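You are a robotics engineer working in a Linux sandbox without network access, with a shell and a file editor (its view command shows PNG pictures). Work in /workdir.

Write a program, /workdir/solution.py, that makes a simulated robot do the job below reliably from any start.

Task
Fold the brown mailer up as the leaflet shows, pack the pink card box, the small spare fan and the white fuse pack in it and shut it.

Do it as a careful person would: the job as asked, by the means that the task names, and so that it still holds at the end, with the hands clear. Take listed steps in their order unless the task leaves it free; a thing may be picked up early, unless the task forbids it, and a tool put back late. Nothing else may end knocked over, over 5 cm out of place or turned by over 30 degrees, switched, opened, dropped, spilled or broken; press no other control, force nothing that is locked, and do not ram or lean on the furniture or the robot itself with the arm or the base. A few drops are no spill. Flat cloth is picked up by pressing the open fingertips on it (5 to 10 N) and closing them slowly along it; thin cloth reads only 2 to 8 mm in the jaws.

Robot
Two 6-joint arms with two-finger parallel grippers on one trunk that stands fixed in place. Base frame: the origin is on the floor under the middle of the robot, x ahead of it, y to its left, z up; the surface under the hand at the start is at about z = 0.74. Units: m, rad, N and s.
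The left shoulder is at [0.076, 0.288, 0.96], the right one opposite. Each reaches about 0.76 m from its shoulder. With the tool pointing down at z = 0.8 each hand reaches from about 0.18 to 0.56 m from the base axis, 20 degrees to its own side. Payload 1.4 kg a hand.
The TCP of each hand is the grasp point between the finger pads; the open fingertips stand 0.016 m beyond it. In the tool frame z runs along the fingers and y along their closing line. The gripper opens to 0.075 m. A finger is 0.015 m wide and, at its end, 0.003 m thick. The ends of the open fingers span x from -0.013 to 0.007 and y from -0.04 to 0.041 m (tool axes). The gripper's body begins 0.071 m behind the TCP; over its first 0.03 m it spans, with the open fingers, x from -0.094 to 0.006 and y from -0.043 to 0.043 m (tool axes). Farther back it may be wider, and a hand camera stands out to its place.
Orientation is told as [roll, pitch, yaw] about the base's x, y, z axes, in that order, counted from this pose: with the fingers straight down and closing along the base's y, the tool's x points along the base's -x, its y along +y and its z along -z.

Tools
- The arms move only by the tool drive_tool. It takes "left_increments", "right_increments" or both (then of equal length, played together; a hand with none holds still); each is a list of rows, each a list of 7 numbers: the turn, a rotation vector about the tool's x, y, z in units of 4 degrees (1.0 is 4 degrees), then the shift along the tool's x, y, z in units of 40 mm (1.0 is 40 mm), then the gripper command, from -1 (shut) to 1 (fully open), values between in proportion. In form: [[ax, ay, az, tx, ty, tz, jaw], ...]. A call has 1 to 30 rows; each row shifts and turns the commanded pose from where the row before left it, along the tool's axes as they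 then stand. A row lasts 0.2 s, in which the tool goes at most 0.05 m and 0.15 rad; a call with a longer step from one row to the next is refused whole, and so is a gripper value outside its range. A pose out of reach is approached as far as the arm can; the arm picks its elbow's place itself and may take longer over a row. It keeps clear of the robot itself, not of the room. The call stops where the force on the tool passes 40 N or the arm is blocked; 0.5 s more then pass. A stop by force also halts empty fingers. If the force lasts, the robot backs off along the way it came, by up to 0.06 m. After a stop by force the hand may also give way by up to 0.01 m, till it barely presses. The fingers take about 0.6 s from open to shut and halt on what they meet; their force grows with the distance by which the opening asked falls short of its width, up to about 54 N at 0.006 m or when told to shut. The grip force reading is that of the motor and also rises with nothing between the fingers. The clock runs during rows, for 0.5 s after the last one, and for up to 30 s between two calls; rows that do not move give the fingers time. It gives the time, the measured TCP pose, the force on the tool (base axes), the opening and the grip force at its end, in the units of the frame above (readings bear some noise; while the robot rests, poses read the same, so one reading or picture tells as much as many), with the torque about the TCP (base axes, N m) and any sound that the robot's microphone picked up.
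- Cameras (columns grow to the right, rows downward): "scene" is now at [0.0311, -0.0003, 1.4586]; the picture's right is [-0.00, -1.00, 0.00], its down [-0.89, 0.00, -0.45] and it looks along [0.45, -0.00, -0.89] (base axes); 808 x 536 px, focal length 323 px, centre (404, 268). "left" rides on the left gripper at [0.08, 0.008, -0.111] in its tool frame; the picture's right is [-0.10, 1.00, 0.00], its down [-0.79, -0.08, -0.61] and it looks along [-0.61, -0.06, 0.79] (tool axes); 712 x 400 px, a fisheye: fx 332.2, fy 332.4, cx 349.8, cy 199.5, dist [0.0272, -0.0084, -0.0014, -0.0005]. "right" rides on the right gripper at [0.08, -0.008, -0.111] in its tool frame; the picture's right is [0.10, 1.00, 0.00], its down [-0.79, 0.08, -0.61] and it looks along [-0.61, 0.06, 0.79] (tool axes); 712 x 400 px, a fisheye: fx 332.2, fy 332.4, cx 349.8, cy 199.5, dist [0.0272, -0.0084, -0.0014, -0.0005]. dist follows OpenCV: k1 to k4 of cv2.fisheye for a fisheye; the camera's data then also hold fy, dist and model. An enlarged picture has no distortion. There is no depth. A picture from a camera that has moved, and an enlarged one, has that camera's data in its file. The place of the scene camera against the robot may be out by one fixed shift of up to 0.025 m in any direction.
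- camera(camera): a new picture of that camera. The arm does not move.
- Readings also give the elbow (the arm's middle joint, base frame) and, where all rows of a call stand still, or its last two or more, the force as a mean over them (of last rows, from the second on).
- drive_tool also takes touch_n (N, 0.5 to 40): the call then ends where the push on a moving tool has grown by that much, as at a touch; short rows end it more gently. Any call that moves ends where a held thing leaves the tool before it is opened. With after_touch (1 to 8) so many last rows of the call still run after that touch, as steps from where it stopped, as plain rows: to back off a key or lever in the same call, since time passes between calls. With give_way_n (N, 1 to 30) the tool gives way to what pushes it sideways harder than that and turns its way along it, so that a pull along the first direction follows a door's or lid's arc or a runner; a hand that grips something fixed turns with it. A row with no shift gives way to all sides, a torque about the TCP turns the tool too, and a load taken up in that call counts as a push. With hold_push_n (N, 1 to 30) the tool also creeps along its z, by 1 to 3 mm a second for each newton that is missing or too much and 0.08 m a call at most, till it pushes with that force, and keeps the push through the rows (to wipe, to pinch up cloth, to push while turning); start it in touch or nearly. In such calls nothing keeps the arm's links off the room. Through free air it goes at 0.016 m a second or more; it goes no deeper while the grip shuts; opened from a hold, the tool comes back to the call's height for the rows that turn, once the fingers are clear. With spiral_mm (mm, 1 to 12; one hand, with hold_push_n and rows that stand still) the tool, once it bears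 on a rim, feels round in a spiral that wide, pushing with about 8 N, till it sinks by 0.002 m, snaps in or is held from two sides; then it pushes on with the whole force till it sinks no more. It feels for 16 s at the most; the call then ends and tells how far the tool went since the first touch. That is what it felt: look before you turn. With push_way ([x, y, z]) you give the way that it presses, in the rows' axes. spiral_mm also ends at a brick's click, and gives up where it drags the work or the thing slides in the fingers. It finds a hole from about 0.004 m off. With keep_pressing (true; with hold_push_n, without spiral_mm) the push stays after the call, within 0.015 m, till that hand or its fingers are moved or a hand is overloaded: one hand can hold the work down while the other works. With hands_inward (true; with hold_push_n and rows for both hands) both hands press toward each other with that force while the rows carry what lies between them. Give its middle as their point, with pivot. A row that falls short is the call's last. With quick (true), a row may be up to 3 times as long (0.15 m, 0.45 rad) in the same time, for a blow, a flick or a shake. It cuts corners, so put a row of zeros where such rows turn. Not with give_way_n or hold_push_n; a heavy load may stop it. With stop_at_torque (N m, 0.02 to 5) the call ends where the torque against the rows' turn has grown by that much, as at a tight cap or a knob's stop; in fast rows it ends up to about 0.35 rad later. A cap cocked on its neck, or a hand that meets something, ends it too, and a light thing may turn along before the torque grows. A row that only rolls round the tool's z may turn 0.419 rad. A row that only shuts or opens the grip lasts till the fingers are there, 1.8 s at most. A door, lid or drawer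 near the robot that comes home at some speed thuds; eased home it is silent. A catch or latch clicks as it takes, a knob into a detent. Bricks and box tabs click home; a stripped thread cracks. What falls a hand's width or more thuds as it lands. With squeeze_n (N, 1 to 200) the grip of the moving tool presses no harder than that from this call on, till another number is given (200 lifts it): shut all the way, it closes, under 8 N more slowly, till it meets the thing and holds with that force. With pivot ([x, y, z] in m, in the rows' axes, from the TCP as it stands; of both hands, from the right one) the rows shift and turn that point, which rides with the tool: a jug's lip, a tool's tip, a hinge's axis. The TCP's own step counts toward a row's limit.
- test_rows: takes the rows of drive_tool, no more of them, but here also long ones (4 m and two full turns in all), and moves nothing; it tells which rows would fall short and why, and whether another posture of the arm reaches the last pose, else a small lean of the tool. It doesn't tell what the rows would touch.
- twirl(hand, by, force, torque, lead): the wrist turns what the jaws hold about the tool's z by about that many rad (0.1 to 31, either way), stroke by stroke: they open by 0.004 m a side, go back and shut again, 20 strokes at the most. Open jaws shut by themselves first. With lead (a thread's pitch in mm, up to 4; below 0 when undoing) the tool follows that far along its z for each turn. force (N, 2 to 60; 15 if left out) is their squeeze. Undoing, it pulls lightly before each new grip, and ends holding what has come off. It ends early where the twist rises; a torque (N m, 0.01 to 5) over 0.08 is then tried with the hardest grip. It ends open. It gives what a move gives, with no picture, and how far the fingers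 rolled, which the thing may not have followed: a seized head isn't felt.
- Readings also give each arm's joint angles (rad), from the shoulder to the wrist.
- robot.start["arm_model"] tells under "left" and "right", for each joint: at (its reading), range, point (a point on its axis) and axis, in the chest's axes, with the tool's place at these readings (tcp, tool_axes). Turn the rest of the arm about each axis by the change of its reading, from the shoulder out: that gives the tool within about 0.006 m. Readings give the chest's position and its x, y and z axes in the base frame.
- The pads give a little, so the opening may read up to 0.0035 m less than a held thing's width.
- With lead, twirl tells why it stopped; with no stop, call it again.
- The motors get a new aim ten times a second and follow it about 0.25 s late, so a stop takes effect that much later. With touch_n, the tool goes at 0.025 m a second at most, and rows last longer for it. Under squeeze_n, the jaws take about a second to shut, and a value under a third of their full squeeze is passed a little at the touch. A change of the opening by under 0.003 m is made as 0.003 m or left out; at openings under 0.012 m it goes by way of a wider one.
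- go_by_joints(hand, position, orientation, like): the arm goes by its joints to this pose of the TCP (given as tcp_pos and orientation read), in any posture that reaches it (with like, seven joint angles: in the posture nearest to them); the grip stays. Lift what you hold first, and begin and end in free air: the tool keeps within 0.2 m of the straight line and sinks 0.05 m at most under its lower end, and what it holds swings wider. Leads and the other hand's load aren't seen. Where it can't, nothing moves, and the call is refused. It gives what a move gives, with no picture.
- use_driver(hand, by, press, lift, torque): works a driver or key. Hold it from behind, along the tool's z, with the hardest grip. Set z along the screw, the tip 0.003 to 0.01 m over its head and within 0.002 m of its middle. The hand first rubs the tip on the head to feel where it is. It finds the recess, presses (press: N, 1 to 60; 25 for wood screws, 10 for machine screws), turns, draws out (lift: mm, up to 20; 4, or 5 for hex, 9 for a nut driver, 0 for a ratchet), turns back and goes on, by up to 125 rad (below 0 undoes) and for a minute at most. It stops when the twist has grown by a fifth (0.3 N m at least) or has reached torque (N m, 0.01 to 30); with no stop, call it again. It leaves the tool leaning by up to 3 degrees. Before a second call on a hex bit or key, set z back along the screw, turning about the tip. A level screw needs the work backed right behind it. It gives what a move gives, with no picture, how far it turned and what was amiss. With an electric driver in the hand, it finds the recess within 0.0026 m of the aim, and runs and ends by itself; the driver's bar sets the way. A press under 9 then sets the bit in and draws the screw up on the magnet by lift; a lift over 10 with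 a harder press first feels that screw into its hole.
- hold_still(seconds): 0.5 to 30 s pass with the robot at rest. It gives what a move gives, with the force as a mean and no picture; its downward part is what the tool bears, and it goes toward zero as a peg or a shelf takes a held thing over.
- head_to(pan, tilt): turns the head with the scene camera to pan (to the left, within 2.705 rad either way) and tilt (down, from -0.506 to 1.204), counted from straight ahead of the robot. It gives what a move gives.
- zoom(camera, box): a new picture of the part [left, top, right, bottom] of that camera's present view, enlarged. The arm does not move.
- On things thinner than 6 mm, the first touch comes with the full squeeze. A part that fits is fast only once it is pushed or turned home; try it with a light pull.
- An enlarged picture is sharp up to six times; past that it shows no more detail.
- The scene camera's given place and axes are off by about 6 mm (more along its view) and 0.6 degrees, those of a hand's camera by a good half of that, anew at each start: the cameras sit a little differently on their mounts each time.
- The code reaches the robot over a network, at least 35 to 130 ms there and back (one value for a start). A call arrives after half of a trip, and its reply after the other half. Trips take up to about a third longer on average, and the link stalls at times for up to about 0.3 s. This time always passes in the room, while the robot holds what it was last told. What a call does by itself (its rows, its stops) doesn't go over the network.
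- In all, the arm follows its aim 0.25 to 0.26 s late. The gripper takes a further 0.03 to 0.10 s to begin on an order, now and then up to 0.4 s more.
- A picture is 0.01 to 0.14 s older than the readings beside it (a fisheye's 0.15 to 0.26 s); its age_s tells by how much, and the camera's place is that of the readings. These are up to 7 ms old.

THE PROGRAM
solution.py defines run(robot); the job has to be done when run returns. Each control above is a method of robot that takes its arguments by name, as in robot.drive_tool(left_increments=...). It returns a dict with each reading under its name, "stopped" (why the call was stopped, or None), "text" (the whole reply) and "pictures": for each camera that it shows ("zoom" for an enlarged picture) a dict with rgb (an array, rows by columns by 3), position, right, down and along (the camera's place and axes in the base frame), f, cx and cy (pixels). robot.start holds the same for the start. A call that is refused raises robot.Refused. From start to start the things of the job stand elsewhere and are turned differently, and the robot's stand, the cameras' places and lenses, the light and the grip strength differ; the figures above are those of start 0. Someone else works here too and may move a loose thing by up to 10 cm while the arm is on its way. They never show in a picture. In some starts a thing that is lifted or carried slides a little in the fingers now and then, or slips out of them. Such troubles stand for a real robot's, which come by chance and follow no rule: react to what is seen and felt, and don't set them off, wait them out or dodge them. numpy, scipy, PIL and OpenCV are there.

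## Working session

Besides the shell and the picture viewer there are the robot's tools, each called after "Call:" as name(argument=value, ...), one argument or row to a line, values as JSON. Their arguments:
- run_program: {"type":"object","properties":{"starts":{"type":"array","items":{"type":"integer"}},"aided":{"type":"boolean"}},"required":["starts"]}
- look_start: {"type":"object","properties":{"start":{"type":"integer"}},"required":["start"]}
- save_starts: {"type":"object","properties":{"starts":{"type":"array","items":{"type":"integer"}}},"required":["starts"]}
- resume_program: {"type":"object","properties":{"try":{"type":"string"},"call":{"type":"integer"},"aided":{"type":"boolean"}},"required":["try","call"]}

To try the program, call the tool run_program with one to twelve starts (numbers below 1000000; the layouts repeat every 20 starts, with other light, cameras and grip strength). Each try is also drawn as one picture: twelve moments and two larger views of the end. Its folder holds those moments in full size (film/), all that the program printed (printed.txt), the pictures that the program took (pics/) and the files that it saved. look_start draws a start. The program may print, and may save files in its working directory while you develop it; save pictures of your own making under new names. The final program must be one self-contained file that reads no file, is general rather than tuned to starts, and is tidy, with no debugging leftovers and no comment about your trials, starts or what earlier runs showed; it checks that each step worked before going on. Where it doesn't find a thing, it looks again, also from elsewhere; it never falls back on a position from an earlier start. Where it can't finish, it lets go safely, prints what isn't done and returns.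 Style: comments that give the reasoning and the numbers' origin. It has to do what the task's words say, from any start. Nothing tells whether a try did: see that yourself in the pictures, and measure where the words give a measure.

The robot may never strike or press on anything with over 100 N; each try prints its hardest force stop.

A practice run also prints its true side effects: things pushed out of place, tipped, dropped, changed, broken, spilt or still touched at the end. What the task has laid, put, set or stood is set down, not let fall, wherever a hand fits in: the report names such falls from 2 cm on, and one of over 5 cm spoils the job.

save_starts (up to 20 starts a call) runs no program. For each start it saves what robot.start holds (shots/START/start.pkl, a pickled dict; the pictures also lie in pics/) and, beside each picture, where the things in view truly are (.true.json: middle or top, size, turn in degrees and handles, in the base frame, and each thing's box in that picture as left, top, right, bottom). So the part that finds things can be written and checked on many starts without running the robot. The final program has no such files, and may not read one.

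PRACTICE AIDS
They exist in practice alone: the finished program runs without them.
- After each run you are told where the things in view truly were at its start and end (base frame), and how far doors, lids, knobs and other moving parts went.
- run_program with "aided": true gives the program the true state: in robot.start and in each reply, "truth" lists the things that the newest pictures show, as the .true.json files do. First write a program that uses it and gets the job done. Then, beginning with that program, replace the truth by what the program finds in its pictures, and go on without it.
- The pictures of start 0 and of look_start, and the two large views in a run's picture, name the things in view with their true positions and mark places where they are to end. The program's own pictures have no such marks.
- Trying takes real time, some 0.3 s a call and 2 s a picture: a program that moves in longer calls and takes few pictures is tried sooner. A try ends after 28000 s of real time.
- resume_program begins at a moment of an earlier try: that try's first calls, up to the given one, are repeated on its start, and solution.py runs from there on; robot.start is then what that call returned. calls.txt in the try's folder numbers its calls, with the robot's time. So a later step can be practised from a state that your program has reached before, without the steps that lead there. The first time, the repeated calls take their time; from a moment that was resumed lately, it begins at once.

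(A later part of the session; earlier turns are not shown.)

```bash
cd /workdir && cat src/p5_cell.py src/p6_slide.py
```

```text
# ------------------------------------------------------------------------- looking and calibrating

class Cell(Body):
    """The robot together with what it has seen."""

    def __init__(self, robot):
        super().__init__(robot)
        self.scene, self.scene_error = None, np.zeros(6)

    @property
    def box(self):
        return on_table(self.mailer['x'], self.mailer['y'], self.mailer['yaw'])

    def expect(self, box=None, **angles):
        """Notes where the last move should have left the mailer and its creases."""
        self.mailer.update(angles)
        if box is not None:
            self.mailer.update(zip(('x', 'y', 'yaw'), flat_pose(box)))

    def distance_to(self, pose):
        """How far the mailer's walls, some 130 mm from its middle, are from where they would be at that pose."""
        x, y, yaw = flat_pose(self.box) - pose
        return np.linalg.norm((x, y, 130*rad(wrap(yaw))))

    def overview(self):
        picture = self.robot.camera(camera='scene')['pictures']['scene']
        self.scene = View(picture, told_camera(picture).nudged(self.scene_error))
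        return self.scene

    def close_up(self, point, radius):
        """An enlarged part of the scene camera's picture. The head stays still, so one correction holds for all."""
        size, middle = self.scene.size, self.scene.project(point)
        half = size/size[1]*self.scene.focal[0]*radius/self.scene.camera.local(point)[2]
        middle = np.clip(middle, half, size - half)
        box = [int(v) for v in (*(middle - half), *(middle + half))]
        picture = self.robot.zoom(camera='scene', box=box)['pictures']['zoom']
        return View(picture, told_camera(picture).nudged(self.scene_error))

    def mailer_view(self, around=25):
        uv = self.scene.project(edge_points(mailer_solids(self.mailer)))
        ray = vec(*((uv.min(0) + uv.max(0))/2 - self.scene.centre)/self.scene.focal, 1)
        depth = self.scene.camera.local(self.box.origin)[2]
        half = (np.ptp(uv, axis=0)/2*self.scene.size[1]/self.scene.size).max()*depth/self.scene.focal[0]
        return self.close_up(self.scene.camera.point(ray*depth), half + around)

    def hand_view(self, hand):
        """A picture of a hand's camera, and the joint angles that go with it."""
        self.wait(0.5)  # this camera's pictures are up to 0.26 s old
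        arm, picture = self.arms[hand], self.robot.camera(camera=hand)['pictures'][hand]
        tool = told_camera(picture).times(arm.mount.inverted())
        q = arm.joints((tool.origin, tool.R))
        return View(picture, arm.camera(q)), q

    def views(self):
        """The table as the scene camera sees it and then, for as long as more is asked for, as the hands' do."""
        self.park()
        yield self.overview()
        for hand, s in SIDE.items():
            for y, bearing in ((330, 180), (130, 180 - 30*s)):
                self.travel(hand, WORLD, dict(p=(self.table.edge + 40, s*y, 930), R=leaning(bearing, 5)))
                yield self.hand_view(hand)[0]
            self.park(hand)

    def survey(self):
        """Finds the table, the leaflet and the flat blank. At first the arms may hide the table's ends."""
        self.note(self.robot.head_to(pan=0, tilt=1.05))
        self.mailer, self.table = None, Table(self.overview())
        self.park()
        self.table = Table(self.overview())
        for view in self.views():
            state, share = search_mailer(view, dict(x=self.table.edge + 180, y=0, yaw=0), 180, 400)
            if share > 0.6:
                self.mailer = state
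                self.park()
                return self.look(x=15, y=15)
        raise Trouble('the flat mailer was not found')

    def look(self, *guesses, **spread):
        """Finds the mailer again. spread names the creases to measure too; guesses are other states it may be in.

        Returns how well (standard deviation) each value was seen.
        """
        spread = {'x': 8, 'y': 8, 'yaw': 4, **spread}

        def best_fit(view, states):
            fits = [fit_mailer(view, state, spread) for state in states]
            return min(((misfit(view, fit[0], self.table) + 60*i, *fit) for i, fit in enumerate(fits)), key=lambda fit: fit[0])

        states = [{**self.mailer, **guess} for guess in ({}, *guesses)]
        wrong, state, sure, found = best_fit(self.mailer_view(), states)
        self.seen(wrong, state, sure, found)  #D
        if wrong > 1200 or found.sum() < 25:
            # It may have slipped, or somebody may have moved it.
            view = self.overview()
            for _ in range(2):
                states = [search_mailer(view, state, 60, 220)[0] for state in states]
            self.mailer = states[0]
            wrong, state, sure, found = best_fit(self.mailer_view(), states)
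            self.seen(wrong, state, sure, found)  #D
        if wrong > 4000 or found.sum() < 25:
            raise Trouble('the mailer does not look as it should')
        self.mailer = state
        return sure

    def confirm(self, **spread):
        """A last look with the hand close by, as somebody may have moved the mailer while it was on its way."""
        before = flat_pose(self.box)
        self.look(**spread)
        if self.distance_to(before) > 20:
            raise Trouble('the mailer is no longer where it was')

    def viewpoints(self, hand, count=14):
        """Poses from which the hand's camera sees the blank, with joint angles as unlike each other as can be."""
        rng, arm, found = np.random.default_rng(1), self.arms[hand], []
        solids, other = self.obstacles(), self.arms[other_hand(hand)].spheres()
        corners = self.box.point([(s*u, v, 0) for s in (-1, 1) for u, v in (
            (220, -46), (220, 46), (133, -97), (133, 97), (132, 175), (60, 265), (60, -115))])
        corners = corners[corners[:, 0] > self.table.edge + 5]
        for _ in range(8000):
            tip = rng.uniform((280, -250, 810), (580, 250, 930)) + (0, 80*SIDE[hand], 0)
            R = leaning(*rng.uniform((-180, 0, -180), (180, 60, 180)))
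            if arm.reach(tip, R) > 0.15:
                q = arm.solve(tip - 16*R[:, 2], R)
                camera = arm.camera(q)
                # The hand fills the lower middle of the picture, and edges seen at a flat angle tell little.
                x, y, z = camera.local(corners).T
                seen = (z > 0) & (abs(x) < 1.4*z) & (y > -0.6*z) & (y < np.where(abs(x) > 0.6*z, 0.6, 0.1)*z)
                seen &= np.linalg.norm(corners - camera.origin, axis=1) < 1.9*(camera.origin[2] - TABLE)
                if seen.sum() >= 5 and clearance(arm_spheres(hand, q, 75), solids, other) > 45:
                    found.append((seen.sum(), q, dict(p=tip, R=R, gap=75)))
        if len(found) < count:
            raise Trouble(f'the {hand} hand cannot see the blank')
        found.sort(key=lambda view: -view[0])
        found = [view for view in found if view[0] >= min(8, found[:5*count][-1][0])]
        Q, chosen = np.array([q for _, q, _ in found])*(1.5, 2, 1.5, 1, 1, 0.7), [0]
        while len(chosen) < count:
            chosen.append(np.linalg.norm(Q[:, None] - Q[chosen], axis=2).min(1).argmax())
        tour = [min(chosen, key=lambda i: Q[i, 5])]
        while len(tour) < count:
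            tour.append(min(set(chosen) - set(tour), key=lambda i: np.linalg.norm(Q[i] - Q[tour[-1]])))
        return [found[i][2] for i in tour]

    def calibrate(self):
        """Each hand looks at the flat blank from many poses, and its outline tells where the camera truly was.

        One fit then gives the errors of both arms and the blank's true place, and that in turn the scene
        camera's error.
        """
        self.survey()
        views, first = [], self.box
        for hand in SIDE:
            for goal in self.viewpoints(hand):
                self.travel(hand, WORLD, goal)
                views.append((hand, *self.hand_view(hand)))
            self.park(hand)
            self.look()
            if self.distance_to(flat_pose(first)) > 2:
                raise Trouble('the blank was moved during the calibration')
        for _, view, _ in views:
            state = search_mailer(view, self.mailer, 12, 70)[0]
            view.camera = first.times(on_table(state['x'], state['y'], state['yaw']).inverted()).times(view.camera)
        # The usual sizes of each arm's errors (see Arm.set_errors; rad and mm) and of the blank's (mm and degrees).
        usual = np.r_[np.tile([0.025]*6 + [7, 3, 3, 0.004, 0.01, 0.004] + [3.5]*3 + [0.006]*3, 2), 20, 20, 0.5]
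        x = np.zeros(39)

        def apply(x):
            for arm, errors in zip(self.arms.values(), (x*usual)[:36].reshape(2, 3, 6)):
                arm.set_errors(*errors)
            return on_table(*flat_pose(first) + (x*usual)[36:])

        def residuals(x):
            to_seen = self.box.times(apply(x).inverted())
            return np.concatenate([x] + [weight @ camera.nudge_to(to_seen.times(self.arms[hand].camera(q)))
                                         for hand, q, camera, weight in sights])

        # The second pass starts each picture from the first one's result, which frees any that had settled wrongly.
        for spread in ((15, 0.06), (10, 0.03)):
            sights = []
            for hand, view, q in views:
                camera, information, found = fit_camera(view, self.mailer, spread)
                # Play and friction scatter the hand by another 0.7 mm and 3 mrad from pose to pose.
                covariance = np.linalg.inv(information) + np.diag(np.repeat((0.7, 0.003), 3)**2)
                if found.sum() > 110:
                    sights.append((hand, q, camera, np.linalg.cholesky(np.linalg.inv(covariance)).T))
            if min(sum(sight[0] == hand for sight in sights) for hand in SIDE) < 7:
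                raise Trouble('too few pictures show the blank')
            fit = least_squares(residuals, x, loss='soft_l1', f_scale=2, ftol=1e-4)
            x = fit.x
            self.expect(apply(x))
            for hand, view, q in views:
                view.camera = self.arms[hand].camera(q)
            self.calibrated(sights, fit, usual)  #D
        for arm in self.arms.values():
            arm.restart(stopped=False)
        view = self.mailer_view()
        told = view.camera.nudged(-self.scene_error)
        view.camera = self.box.times(first.inverted()).times(view.camera)
        self.scene_error = told.nudge_to(fit_camera(view, self.mailer, (15, 0.01))[0])
        self.table = Table(self.overview())


# -------------------------------------------------------------------------- sliding the flat blank
# Flat card cannot be pinched off the table, and a finger pressed on it slips before it does. So a
# closed fingertip of each hand stands on the table against its outline and pushes it.

CENTROID = vec(0, 60, 0)  # the flat blank's centre of area
GYRATION = 130  # the mean distance of its area from there, which weighs turning against sliding


def pushing_places():
    """Points of the outline with the ways in which a finger there can push: two in a nook, one on an edge."""
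    half = [((133.2, 53.3), (-1, 0), (0, -1)), ((133.2, -53.3), (-1, 0), (0, 1)),
            ((101, 119), (-0.52, -0.86), (-0.67, 0.74)), ((73, 209.3), (-0.31, -0.95), (-1, 0)),
            ((220.3, 28), (-1, 0)), ((220.3, -28), (-1, 0)), ((195, 47.4), (0, -1)), ((195, -47.4), (0, 1)),
            ((60, -115), (0, 1)), ((35, 270.5), (0, -1)), ((131.7, 175), (-1, 0))]
    return [(np.array(point)*(s, 1), np.array(ways)*(s, 1)) for s in (1, -1) for point, *ways in half]


def centroid(pose):
    return on_table(*pose).point(CENTROID)[:2]


def blank_pose(centre, yaw):
    return vec(*(centre - (rz(yaw) @ CENTROID)[:2]), yaw)


def can_push(places, poses):
    """Whether pushes at these places, without friction, can make up what the table sets against this move."""
    pushes = np.array([(*way, np.cross(vec(*point, 0) - CENTROID, (*way, 0))[2]/GYRATION)
                       for point, ways in places for way in ways]).T
    for a, b in zip(poses, poses[1:]):
        need = vec(*(centroid(b) - centroid(a)) @ rz(a[2])[:2, :2], rad(b[2] - a[2])*GYRATION)
        need /= np.linalg.norm(need)
        forces, left_over = nnls(pushes, need)
        if left_over > 0.08 or forces.sum() > 4:
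            return False
    return True


class Slider(Cell):
    def finger_path(self, hand, place, poses):
        """Waypoints for a fingertip that stays at this place of the blank through these poses, or None."""
        arm, (point, ways) = self.arms[hand], place
        # The closed tips are about 12 by 6 mm. They come down 5 mm clear of the card.
        away = vec(*np.linalg.lstsq(ways, -np.ones(len(ways)), rcond=None)[0], 0)
        tips = np.array([on_table(*pose).point(vec(*point, 0) + away*clear)
                         for pose, clear in zip([poses[0], *poses], [11] + [6]*len(poses))])
        if tips[:, 0].min() < self.table.edge + 10:
            return None
        solids, inward = self.table.solids()[2:] + [STAND], bearing_of(shoulder(hand) - tips.mean(0))
        moves = np.diff(tips[1:], axis=0)
        moves /= np.linalg.norm(moves, axis=1)[:, None] + 1
        for lean, aside in itertools.product((8, 0, 18, 28, 36, 44), (0, 35, -35)):
            R = leaning(inward + aside, lean)
            # A tip that leads by over 10 degrees digs into the table and hops onto the card.
            if (moves @ R[:, 2]).max() < sind(11) and all(
                    arm.reach(tip, R) > 0.06 for tip in (*tips, tips[0] + 40*UP, tips[-1] + 40*UP)):
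                spheres = [arm.spheres((tip - 16*R[:, 2], R, 0)) for tip in tips[1:]]
                things = [item.solid() for item in self.items if item.pose is not None]
                if min(clearance(s, solids + things) for s in spheres) > 12:
                    return tips + 6.3*sind(lean)*UP, R, spheres
        return None

    def next_stroke(self, goal, rng):
        """Of many moves of the blank, the one that leaves least to do and that the two fingers can make."""
        now = flat_pose(self.box)
        turned, shifted = wrap(goal[2] - now[2]), centroid(goal) - centroid(now)
        moves = [(shifted*share + side, np.clip(turned, -most, most))
                 for share in (1, 0.6, 0.3, 0) for most in (75, 50, 32, 18, 0)
                 for side in (np.zeros(2), *rng.normal(0, min(45, 0.6*abs(turned) + 5), (3, 2)))]
        outline = edge_points(mailer_solids(dict(x=0, y=0, yaw=0)))[::3] - TABLE*UP
        solids = [item.solid() for item in self.items if item.pose is not None] + self.table.solids()[2:]

        def to_do(move):
            return np.hypot(np.linalg.norm(shifted - move[0]), rad(turned - move[1])*1.5*GYRATION)

        def room(pose):
            return clearance(np.c_[on_table(*pose).point(outline), np.zeros(len(outline))], solids)

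        places = pushing_places()
        for shift, spin in sorted(moves, key=to_do):
            poses = [blank_pose(centroid(now) + shift*k, now[2] + spin*k) for k in np.linspace(0, 1, 6)]
            if np.linalg.norm(shift) + abs(spin) < 3 or min(map(room, poses[1:])) < min(12, room(now) - 1) \
                    or centroid(poses[-1])[0] < self.table.edge + 70:
                continue
            paths = {(hand, i): self.finger_path(hand, place, poses) for hand in SIDE for i, place in enumerate(places)}
            pairs = [(i, k) for i, k in itertools.permutations(range(len(places)), 2)
                     if paths['left', i] and paths['right', k] and len(places[i][1]) + len(places[k][1]) > 2]
            # Nooks guide the blank better than edges do, and the more so the farther apart they lie.
            pairs.sort(key=lambda pair: -100*sum(len(places[i][1]) for i in pair)
                       - np.linalg.norm(places[pair[0]][0] - places[pair[1]][0]))
            for i, k in pairs:
                left, right = paths['left', i], paths['right', k]
                if can_push((places[i], places[k]), poses) and \
                        min(clearance(a, other=b) for a, b in zip(left[2], right[2])) > 25:
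                    say('   stroke', now, '->', poses[-1], places[i][0], places[k][0])  #D
                    return dict(left=left, right=right), poses[-1]
        raise Trouble('there is no way to slide the blank')

    def stroke(self, paths, pressure):
        """The fingers' friction on the table is about as large as their pressure on it, and they are led by that."""
        rows, ways = int(max(np.linalg.norm(tips[2] - tips[1]) for tips, _, _ in paths.values())/6) + 1, {}
        for hand, (tips, _, _) in paths.items():
            ways[hand] = [dict(p=tips[0] + 6*UP, n=3), dict(p=tips[0], F=-pressure*UP, n=3)] + [
                dict(p=b, F=pressure*((b - a)/(np.linalg.norm(b - a) + 1) - UP), n=rows) for a, b in zip(tips, tips[1:])]
        self.move(WORLD, **ways)
        for _ in range(2):
            lags = {hand: (tips[-1] - self.arms[hand].tip())*(1, 1, 0) for hand, (tips, _, _) in paths.items()}
            say('   lags', *lags.values())  #D
            if max(map(np.linalg.norm, lags.values())) < 3:
                break
            self.move(WORLD, **{hand: [dict(by=lag.clip(-15, 15), n=4)] for hand, lag in lags.items()})
        # The lead is taken back before the fingers rise, or they would spring forward.
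        self.move(WORLD, **{hand: [dict(p=self.arms[hand].tip()*(1, 1, 0) + tips[-1]*UP, F=-pressure*UP, n=3),
                                   dict(by=4*UP, F=NO_FORCE, n=2), dict(by=36*UP, n=3)]
                            for hand, (tips, _, _) in paths.items()})

    def slide_blank(self, goal, is_there):
        rng, pressure = np.random.default_rng(len(self.troubles)), 1.2
        self.park()
        self.look()
        for _ in range(14):
            if is_there():
                return
            before = flat_pose(self.box)
            paths, aim = self.next_stroke(goal, rng)
            for hand, (tips, R, _) in paths.items():
                self.travel(hand, WORLD, dict(p=tips[0] + 40*UP, R=R, gap=0))
            self.look()
            if self.distance_to(before) < 4:
                self.stroke(paths, pressure)
                self.expect(on_table(*aim))
            self.park()
            self.look(dict(zip(('x', 'y', 'yaw'), before)))
            self.rep('slid')  #D
            if self.distance_to(aim) > 30:
                pressure = min(pressure + 0.4, 2.4)  # a fingertip may have ridden up onto the card
        raise Trouble('the blank could not be slid to the edge of the table')
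```

```bash
cd /workdir && cat src/p7_fold.py
```

```text
# ----------------------------------------------------------------------------------------- folding
# Unless s says otherwise, the left hand holds the mailer and the right one works on it. The tools'
# orientations were chosen so that the hands, with their cameras, clear the card and each other.

class Hold:
    """A hand's pinch on the wall whose foot is at 'foot', in the mailer's frame mirrored by s."""
    HEIGHT = 31

    def __init__(self, wall, hand, s, foot, R, tipped):
        self.wall, self.hand, self.s, self.foot, self.R = wall, hand, s, vec(*foot, 0), R
        self.tipped = tipped  # the pose that raises the flat side flap at the far end off the table

    def pose(self, lift=0, outward=0, sideways=0):
        """outward leans the front wall away from the lid; sideways turns the whole mailer about v."""
        return dict(p=self.foot + rx(outward) @ (self.HEIGHT*UP) + lift*UP, R=ry(sideways) @ rx(outward) @ self.R)


def worker(s):
    return 'right' if s > 0 else 'left'


def front_hold(s=1):
    return Hold('front', worker(-s), s, (-55, -51.5), leaning(180, 22), (40, 25, -12))


def side_tool(lean, pitch=22):
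    """Jaws across the right wall, with the camera toward the front."""
    return ry(lean) @ rx(pitch) @ axes(-UP, x=(0, -1, 0))


def side_hold():
    return Hold('side', 'right', 1, (85, 0), side_tool(0), (12, 0, 13))


def backed_off(way, distance):
    return dict(way, p=way['p'] - distance*way['R'][:, 2])


def behind(frame, point, R):
    """Closed fingertips, 12.6 by 6 mm, against the outer face of a panel at that point of it."""
    out = -frame.R[:, 2]
    return dict(p=frame.point((*point, 0)) + out*(6.3*abs(out @ R[:, 0]) + 3*abs(out @ R[:, 1]) + CARD/2), R=R)


def across(frame, point, slant):
    """Jaws on both faces of a panel, coming from its right side and slanted toward its far end."""
    return dict(p=frame.point((*point, 0)),
                R=frame.R @ axes((-cosd(slant), -sind(slant), 0), x=(sind(slant), -cosd(slant), 0)))


def leaning_at(share, first, last):
    return leaning(*np.add(first, np.clip(share, 0, 1)*np.subtract(last, first)))


class Folder(Slider):
    def angle(self, name):
        return self.mailer.get(name, 0)

    def pinch(self, hand, frame, grip, gap, widths, what, options=None):
        """Closes the jaws on card. One layer reads about 2 mm, and empty jaws 0."""
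        self.move(frame, options, **{hand: [dict(grip, gap=gap, step=10), dict(gap=-5, n=6)]})
        self.rep('pinched ' + what, hand)  #D
        if not widths[0] < self.arms[hand].opening < widths[1]:
            raise Trouble(f'the jaws did not close on the {what}')

    def release(self, hand, gap=45):
        """Lets go, draws the fingers back and parks the arm."""
        arm = self.arms[hand]
        if self.hold and self.hold.hand == hand:
            self.hold = None
        self.move(WORLD, dict(squeeze_n=200), **{hand: [dict(F=NO_FORCE), dict(gap=gap, n=5)]})
        for by in (-70*arm.goal[1][:, 2], 40*UP - 40*arm.goal[1][:, 2], 70*UP, -35*arm.goal[1][:, 2]):
            if min(arm.spare(*step[:2]) for step in arm.plan([dict(by=by)], WORLD)) > 0.02:
                self.move(WORLD, **{hand: [dict(by=by, step=14)]})
                break
        self.park(hand)

    def take(self, hold):
        """Pinches a wall. A hand that holds the front wall keeps the mailer still till the other has the side."""
        if self.hold and (self.hold.wall, self.hold.hand) == (hold.wall, hold.hand):
            return
        if self.hold and (hold.wall == 'front' or self.hold.hand == hold.hand):
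            self.release(self.hold.hand)
        self.look()
        gap, widths = (45, (0.8, 5)) if hold.wall == 'front' else (36, (4, 14))
        self.travel(hold.hand, self.box.mirrored(hold.s), dict(backed_off(hold.pose(), 70), gap=gap))
        self.confirm()
        self.pinch(hold.hand, self.box.mirrored(hold.s), hold.pose(), gap, widths, 'wall', dict(squeeze_n=200))
        before, self.hold = self.hold, hold
        if before:
            self.release(before.hand)

    def held_box(self):
        """Where the holding hand feels the mailer to be."""
        hold, arm = self.hold, self.arms[self.hold.hand]
        tip, normal = arm.tip(), arm.actual()[1][:, 1]
        up = UP - normal*normal[2]
        yaw = bearing_of(normal) - bearing_of(hold.s*hold.R[:, 1]*(hold.s, 1, 1))
        foot = tip - up*(tip[2] - TABLE - CARD/2)/up[2]
        return on_table(*(foot - rz(yaw) @ (hold.foot*(hold.s, 1, 1)))[:2], yaw)

    def move_holder(self, *ways):
        self.move(self.held_box().mirrored(self.hold.s), **{self.hold.hand: ways})
        if self.arms[self.hold.hand].opening < 0.8:
            raise Trouble('the wall has slipped out of the jaws')

    def press_down(self, outward=3):
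        """12 N on the wall keep the mailer from sliding or tipping under the other hand's work."""
        self.move_holder(dict(self.hold.pose(0, outward), step=6), dict(F=-12*UP))

    def carry(self, goal, lift=6, outward=0):
        """Takes the held mailer to a pose, just clear of the table, and sees whether it is there."""
        hold, to = self.hold, on_table(*goal).mirrored(self.hold.s)
        for _ in range(3):
            self.move_holder(dict(hold.pose(lift, outward), F=NO_FORCE, step=7),
                             dict(hold.pose(lift, outward), frame=to, step=12), dict(hold.pose(), frame=to, step=5))
            self.expect(self.held_box())
            self.rep('carried', hold.hand); say('   held', flat_pose(self.box))  #D
            self.look(back=4, lid=6)
            # The wall may have slid along in the jaws.
            along = int(hold.wall == 'side')
            hold.foot[along] = self.box.mirrored(hold.s).local(self.arms[hold.hand].tip())[along]
            if self.distance_to(goal) < 15:
                return
        raise Trouble('the mailer does not follow the hand')

    def sweep(self, hand, frame, at, stops, force, most, extra=lambda a: NO_FORCE):
        """Follows the arc at(angle) from stop to stop. How hard to push along it is learnt from the lag."""
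        def way(a):
            d = at(a + 0.5)['p'] - at(a - 0.5)['p']
            return d/np.linalg.norm(d)

        for a0, a1 in zip(stops, stops[1:]):
            self.move(frame, **{hand: [dict(at(a), F=force*way(a) + extra(a), step=8)
                                       for a in np.linspace(a0, a1, max(2, int(abs(a1 - a0)/4)) + 1)[1:]]})
            self.rep(f'sweep {a1:.0f} f{force:.1f}', hand, frame=frame, f=at(a1).get('f', 0))  #D
            force = np.clip(force + 0.8*self.arms[hand].shortfall(frame.R @ way(a1)), 0, most)

    def fold_front(self):
        """With the front wall over the table's edge, one finger gets under it and lays it over."""
        # The x at which the finger meets the wall's edge: clear of the table, and with the hand clear of the cabinet.
        least, most = max(self.table.edge - 50, 231), max(self.table.edge - 10, 240)

        def is_there():
            x, y, _ = self.box.point((50, -115, 0))
            return least < x < most and abs(y + 50) < 45 and abs(flat_pose(self.box)[2] + 87) < 6

        self.slide_blank(vec((least + most)/2 + 112, 0, -87), is_there)
        pitch = np.interp(least, (231, 250), (13.5, 17))
        self.travel('left', self.box, dict(p=(-55, 55, 50), R=axes((0.95, 0, -1), y=(0, 1, 0)), gap=75))
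        self.travel('right', self.box, dict(p=(50, -118, 40), gap=75, f=1,
                                            R=axes((-0.4, sind(pitch), -cosd(pitch)), x=(1, 0, 0))))
        self.confirm()
        box = self.box

        def at(a):
            # The wall's edge first rides on the finger's flat side, and from 73 on the tip pushes its face.
            v, z = (-46 - 62.5*cosd(a), -14 + 62.5*sind(a)) if a < 73 else (-51.5 - 48*cosd(a), 48*sind(a))
            return dict(p=vec(50, v, z), step=4, f=1)

        self.move(box, left=[dict(p=(-55, 55, 10)), dict(p=(-55, 55, 2), step=3), dict(F=-20*UP)])
        self.move(box, right=[dict(p=(50, -124, 15), f=1, step=8), dict(p=(50, -124, -13), step=8),
                              dict(p=(50, -111, -13), F=(0, 4, 0), step=3),
                              *[dict(at(a), F=(0, 3, 3*cosd(a))) for a in range(5, 76, 5)]])
        self.rep('front 75', 'right', f=1)  #D
        # At about 136 its ears come down on the side flaps.
        self.sweep('right', box, at, (75, 85, 96, 108, 120, 132, 143), 3.5, 7)
        self.rep('front top', 'right', f=1)  #D
        self.wait(10)
        self.move(box, right=[*[dict(at(a), F=NO_FORCE) for a in range(136, 60, -8)], dict(p=(50, -100, 100))])
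        self.move(box, left=[dict(F=NO_FORCE), dict(by=(-30, 0, 100))])
        self.expect(front=85)
        self.park()
        self.rep('front')  #D
        self.take(front_hold())

    def crease_back(self):
        """Breaks the back crease: the right hand holds the back wall flat while the left one lifts the base.

        A fresh crease is stiffer than a broken one, so a pull on the lid would bend the lid's crease instead.
        """
        self.take(front_hold())
        self.carry(vec(np.clip(self.table.edge + 92, 365, 420), -15, -106), 25, 15)
        self.travel('right', self.box, dict(p=(70, 76, 50), R=leaning(45, 32, 70), gap=0))
        self.move(self.box, right=[dict(p=(50, 76, 12)), dict(p=(50, 76, 4), step=3), dict(F=-9*UP)])
        held = self.held_box()

        def at(a, force=0):
            # The front wall hardly turns: its crease gives way as the base rises.
            return dict(self.hold.pose(0, -a/8), F=force*vec(0, sind(a), cosd(a)), step=8,
                        frame=held.nudged(np.r_[held.R @ (0, 103*(1 - cosd(a)), 103*sind(a)), 0, 0, 0]))

        self.move(held, left=[at(a, 1.5) for a in np.linspace(0, 64, 13)[1:]])
        self.rep('base up', 'left')  #D
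        self.wait(6)
        self.move(held, left=[at(a) for a in np.linspace(64, 30, 7)[1:]])
        self.move(self.box, right=[dict(F=NO_FORCE), dict(by=(30, 0, 45)), dict(by=(110, -10, 30))])
        self.park('right')
        self.move(held, left=[at(a) for a in range(25, -1, -5)])
        self.expect(self.held_box(), back=24)
        self.look(dict(back=0), back=10, lid=5)
        if self.angle('back') < 14:
            raise Trouble('the back crease did not break')

    def fold_back(self):
        """The right hand pinches the lid and lays the back wall over with it, then stands both upright."""
        self.take(front_hold())
        self.carry(vec(np.clip(self.table.edge + 120, 395, 460), 20, -131), 25, 15)
        self.press_down(22)  # the front wall leans out of the lid's way
        self.expect(front=65)
        self.look(back=6, lid=6)
        box, first = self.box, self.angle('back')

        def grip(back, lid):
            return across(panel('lid', back=back, lid=lid), (60, 180), 40)

        def at(back):
            return grip(back, np.interp(back, (25, 60, 95, 160), (0, -5, -8, -62)))

        def toward_crease(back):
            return -np.interp(back, (25, 55), (0, 4))*vec(0, cosd(back), sind(back))

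        self.travel('right', box, dict(backed_off(grip(first, self.angle('lid')), 70), gap=70))
        self.pinch('right', box, grip(first, self.angle('lid')), 70, (0.8, 5), 'lid')
        stops = [first] + [a for a in (45, 62, 80, 98, 110, 122, 134, 145, 153, 160, 160, 160) if a > first + 8]
        self.sweep('right', box, at, stops, 1, 14, toward_crease)
        self.wait(10)
        self.rep('held', 'right')  #D
        # Folding has bent the lid backward; a moment on the other side of straight takes most of that out.
        self.move(box, right=[dict(grip(back, lid), F=NO_FORCE, step=8)
                              for back, lid in ((145, -52), (130, -40), (115, -25), (100, -5), (90, 8))])
        self.wait(4)
        self.move(box, right=[dict(grip(90, -12), step=8)])
        self.expect(back=85, lid=-12, front=87)
        self.release('right')
        self.press_down(0)
        self.look(dict(back=60), dict(back=35), back=8, lid=8)
        if self.angle('back') < 72:
            raise Trouble('the back wall does not stay up')

    def fold_ear(self, s, ear):
        """Closed fingers push an ear round to 156, and it springs back to 90."""
        hand, box, back = worker(s), self.box.mirrored(s), ear == 'back_ear'
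        leans = ((6, 60, 60), (-36, 60, 88)) if back else ((-25, 48, 75), (16, 50, 25))

        def at(a, force=0):
            frame = panel(ear + 'R', front=85, back=self.angle('back'), **{ear + 'R': a})
            return dict(behind(frame, (120, 76.5 if back else -76.5), leaning_at(a/160, *leans)),
                        F=force*frame.R[:, 2], step=6)

        first, name = at(-32 if back else -18), ear + ('R' if s > 0 else 'L')
        self.travel(hand, box, dict(backed_off(first, 60), gap=0))
        self.move(box, **{hand: [dict(first, step=20), *[at(a, 1) for a in np.linspace(-12, 157, 18)]]})
        self.rep(name + ' top')  #D
        self.wait(5)
        self.move(box, **{hand: [*[at(a) for a in np.linspace(147, 60, 8)], dict(by=30*UP - 70*at(60)['R'][:, 2])]})
        self.expect(**{name: 90})
        self.park(hand)
        self.look({name: 0}, back=5, lid=6, **{name: 12})
        if self.angle(name) < 55:
            raise Trouble('an ear does not stay folded')

    def raise_back_wall(self, s):
        """The side locks only if the back wall stands within 83 to 91. Its ear is the handle to set it up by."""
        hand, box, first = worker(s), self.box.mirrored(s), self.angle('back')

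        def at(a):
            return dict(p=panel('back_earR', back=a, back_earR=90).point((115, 83.5, 0)),
                        R=rx(a - 75) @ side_tool(0, 15), step=6)

        self.travel(hand, box, dict(backed_off(at(first), 60), gap=36))
        self.pinch(hand, box, at(first), 36, (0.8, 6), 'ear', dict(squeeze_n=8))
        self.move(box, **{hand: [at(a) for a in np.linspace(first, 96, 5)]})
        self.expect(back=87)
        self.release(hand, 36)
        self.look(back=5, lid=6)

    def roll_side(self, s):
        """One finger raises the outer wall; then the other one rolls the inner wall over the ears and down."""
        hand, box, end = worker(s), self.box.mirrored(s), 'R' if s > 0 else 'L'

        def upper(outer, rolled, r=37):
            top = min(0.85*rolled, 85)
            return panel('innerR', outerR=outer, topR=top, innerR=rolled - top).point((158.1 + r, 0, -2.9))

        def rolling(a):
            tip = upper(90, a, np.interp(a, (110, 160), (37, 54)))
            u, _, z = tip - (92, 0, np.interp(a, (110, 160), (31, 12)))  # from the finger on the outer wall
            return dict(p=tip, R=side_tool(np.clip(np.degrees(np.arctan2(z, -u)), 0, 60)), f=1, F=(-1, 0, -1.5),
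                        gap=min(np.hypot(u, z) - 3, 70), step=6)

        under = upper(20, 0)
        self.travel(hand, box, dict(p=under + (70, 0, 25), R=side_tool(60), gap=0, f=1))
        held = self.held_box().mirrored(self.hold.s)
        if self.angle('outer' + end) < 35:
            self.move(held, **{self.hold.hand: [dict(self.hold.pose(*self.hold.tipped), F=NO_FORCE, step=8)]})
        self.move(box, **{hand: [dict(p=under + (40, 0, 0), f=1), dict(p=under, step=10)]})
        self.move(held, **{self.hold.hand: [dict(self.hold.pose(0, 3*(self.hold.wall == 'front')), step=6),
                                            dict(F=-12*UP)]})
        self.look(**{'outer' + end: 15})
        box = self.box.mirrored(s)
        self.move(box, **{hand: [dict(p=upper(a, 0), f=1, gap=np.interp(a, (45, 90), (0, 70)),
                                      F=(-sind(a), 0, cosd(a)), step=8) for a in range(25, 91, 5)]})
        self.rep('side up')  #D
        for first, last in ((10, 50), (60, 90), (100, 130), (140, 160)):
            self.move(box, **{hand: [rolling(a) for a in range(first, last + 1, 10)]})
            self.rep(f'roll {last}')  #D
        clicked = self.seat_tab(hand, box)
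        self.expect(**{'outer' + end: 89, 'top' + end: 81, 'inner' + end: 99})
        self.park(hand)
        self.look({'outer' + end: 52, 'top' + end: 50, 'inner' + end: 55}, back=4, lid=6, **{'outer' + end: 6})
        if not clicked:
            raise Trouble('the side wall did not click into its slot')

    def seat_tab(self, hand, box):
        """Pinches the double wall low down and lets the fingers drag it downward till its tab clicks home."""
        self.sounds.clear()
        self.move(box, **{hand: [dict(p=(91, 0, 12), R=side_tool(0), gap=26, f=-1, F=-2.5*UP, step=4)]})
        # The lighter the pinch, the less force it takes; but it has to bring the walls together (9.6 mm).
        for squeeze in (14, 20, 28):
            self.move(box, dict(squeeze_n=squeeze), **{hand: [dict(p=(85, 0, 14), gap=-5, F=NO_FORCE, n=8)]})
            self.rep(f'squeeze {squeeze}', hand)  #D
            if self.arms[hand].opening < 10.5:
                break
        for force in (14, 18, 22, 26, 30):
            self.move(box, **{hand: [dict(p=(85, 0, 10), F=-force*UP, n=3)]})
            self.rep(f'press {force}', hand)  #D
            if self.sounds:
                break
        self.move(box, **{hand: [dict(F=NO_FORCE), dict(gap=26, n=4), dict(p=(85, -15, 90))]})
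        return any('click' in sound for sound in self.sounds)

    def fold_side(self, s):
        """Ears first, then the wall. For the left side, the finished right wall serves as the handle."""
        end = 'R' if s > 0 else 'L'
        self.take(front_hold() if s > 0 else side_hold())
        self.carry(*((vec(465, 40, -100), 25, 15) if s > 0 else (vec(460, -60, -81), 12)))
        self.press_down(4 if s > 0 else 0)
        for ear in ('back_ear', 'front_ear'):
            if self.angle(ear + end) < 55:
                self.fold_ear(s, ear)
        self.mark('ears' + end)  #D
        if s > 0 and self.angle('back') < 87 and self.angle('outerR') < 35:
            self.raise_back_wall(s)
        self.roll_side(s)

    def fold_wing(self, s):
        """Closed fingers push a wing round to 156. The lid gives way to them, and they allow for that."""
        self.take(front_hold(s))
        self.carry(vec(455, 10*s, -90 - 18*s))
        self.press_down(0)
        hand, box, lid, name = worker(s), self.box.mirrored(s), self.angle('lid'), 'wingR' if s > 0 else 'wingL'

        def at(a):
            frame = panel('wingR', back=89, lid=np.interp(a, (0, 15, 70, 130), (lid, -3, -3, -20)), wingR=a)
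            return dict(behind(frame, (119, 164.4), leaning_at(a/160, (-6, 74, 88), (-46, 50, -5))), step=6)

        self.travel(hand, box, dict(backed_off(at(-30), 60), gap=0))
        self.move(box, **{hand: [at(-30), at(0)]})
        self.sweep(hand, box, at, (0, 30, 60, 90, 120, 140, 156), 1.5, 4)
        self.wait(5)
        self.move(box, **{hand: [*[dict(at(a), F=NO_FORCE) for a in np.linspace(146, 60, 8)],
                                 dict(by=20*UP - 70*at(60)['R'][:, 2])]})
        self.expect(**{name: 90})
        self.park(hand)
        self.look({name: 0}, {name: 50}, lid=8, **{name: 12})
        if self.angle(name) < 78:
            raise Trouble('a wing does not stay folded')

    def crease_tuck(self):
        """Pinches the tuck and folds it to 124, from where it springs back to 68; then tilts the lid forward."""
        self.take(front_hold())
        self.carry(vec(465, 0, -131))
        self.release('left')
        self.look(lid=6, tuck=10)
        box = self.box

        def at(lid, tuck, force=NO_FORCE):
            return dict(across(panel('tuck', back=89, lid=lid, tuck=tuck), (26, 234.1), 60), F=force, step=8)

        first = at(self.angle('lid'), self.angle('tuck'))
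        self.travel('right', box, dict(backed_off(first, 55), gap=60))
        self.confirm()
        self.pinch('right', box, first, 60, (0.8, 5), 'tuck', dict(squeeze_n=200))
        # The push downward keeps the box in its place.
        for a0, a1 in ((0, 30), (40, 90), (96, 124)):
            self.move(box, right=[at(np.interp(a, (50, 124), (-18, -34)), a,
                                     (0, np.interp(a, (0, 20, 124), (0, -0.5, -1.5)), -5))
                                  for a in np.linspace(a0, a1, 6)])
            self.rep(f'tuck {a1}')  #D
        self.wait(5)
        self.move(box, right=[at(lid, tuck, (0, -1, -3.5))
                              for lid, tuck in ((-25, 105), (-10, 85), (0, 70), (15, 60), (25, 55), (36, 50))])
        self.rep('lid preset')  #D
        self.wait(3)
        self.move(box, right=[at(12, 66)])
        self.expect(lid=12, tuck=68)
        self.release('right', 40)
        self.look(lid=8, tuck=10)
        if self.angle('tuck') < 55:
            raise Trouble('the tuck does not stay bent')

    def shut_lid(self):
        """The jaws straddle the ridge between lid and tuck. One finger brings the lid down while the other
        bends the tuck in, so that it passes behind the front wall; then the first one presses the lid home.
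        """
        def straddle(lid, tuck, on_lid=0, on_tuck=0):
            angles = dict(back=90.5, lid=lid, tuck=tuck)
            a = panel('lid', **angles).point((15, 180, -CARD/2))
            b = panel('tuck', **angles).point((15, 255, -CARD/2))
            y = (b - a)/np.linalg.norm(b - a)
            inward = np.cross((1, 0, 0), y)
            return dict(p=b + 1.5*y - 6.3*sind(32)*inward, R=axes(cosd(32)*inward - (sind(32), 0, 0), y=y), f=1,
                        gap=np.linalg.norm(b - a) - 1, step=6,
                        F=-on_lid*vec(0, cosd(lid), sind(lid)) - on_tuck*vec(0, cosd(lid + tuck), sind(lid + tuck)))

        def press(lid, line, gap, force):
            y = vec(0, -sind(line), cosd(line))
            return dict(p=panel('lid', back=90.5, lid=lid).point((15, 182, -CARD/2 - 3)) - 4*UP, f=-1, gap=gap, step=5,
                        R=axes(cosd(32)*np.cross((1, 0, 0), y) - (sind(32), 0, 0), y=y),
                        F=-force*vec(0, cosd(lid), sind(lid)))

        lid, tuck = self.angle('lid'), self.angle('tuck')
        first = straddle(lid, tuck)
        first['gap'] += 4
        self.travel('right', self.box, dict(first, p=first['p'] + 45*vec(0, cosd(lid + 36), sind(lid + 36))))
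        self.confirm()
        box, offset = self.box, np.zeros(3)
        self.move(box, right=[first])
        # Lid, tuck and the forces on them, which just make their creases give. Each stage makes up for the last's lag.
        for stage in ([(lid + 8, tuck, 0.6, 0.2), (28, tuck, 1.2, 0.3), (38, tuck + 3, 1.3, 0.3)],
                      [(39, 85, 0.8, 1), (40, 95, 0.9, 1.4)], [(41, 106, 1.1, 1.8), (42, 116, 1.4, 2.1)],
                      [(47, 116, 1.5, 2), (52, 116, 1.5, 2)], [(56, 116, 1.5, 2), (60, 116, 1.5, 2)],
                      [(64, 115, 1.5, 2), (68, 113, 1.5, 1.8)]):
            ways = [straddle(*values) for values in stage]
            self.move(box, right=[dict(way, p=way['p'] + offset) for way in ways])
            offset = np.clip(offset + 0.8*(ways[-1]['p'] - box.local(self.arms['right'].tip(1))), -10, 10)
            self.rep(f'lid {stage[-1][:2]} {np.round(offset)}')  #D
        self.move(box, right=[press(71, 116, 42, 2), press(77, 102, 52, 2.5)])
        self.move(box, right=[press(83, 92, 58, 2.5), press(88, 85, 58, 3), press(91, 85, 58, 6)])
        self.rep('pressed', 'right', f=-1)  #D
        self.wait(10)
        self.move(box, right=[dict(F=NO_FORCE), dict(by=(20, 0, 70), step=10)])
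        self.expect(lid=90, tuck=90)
        self.park()
```

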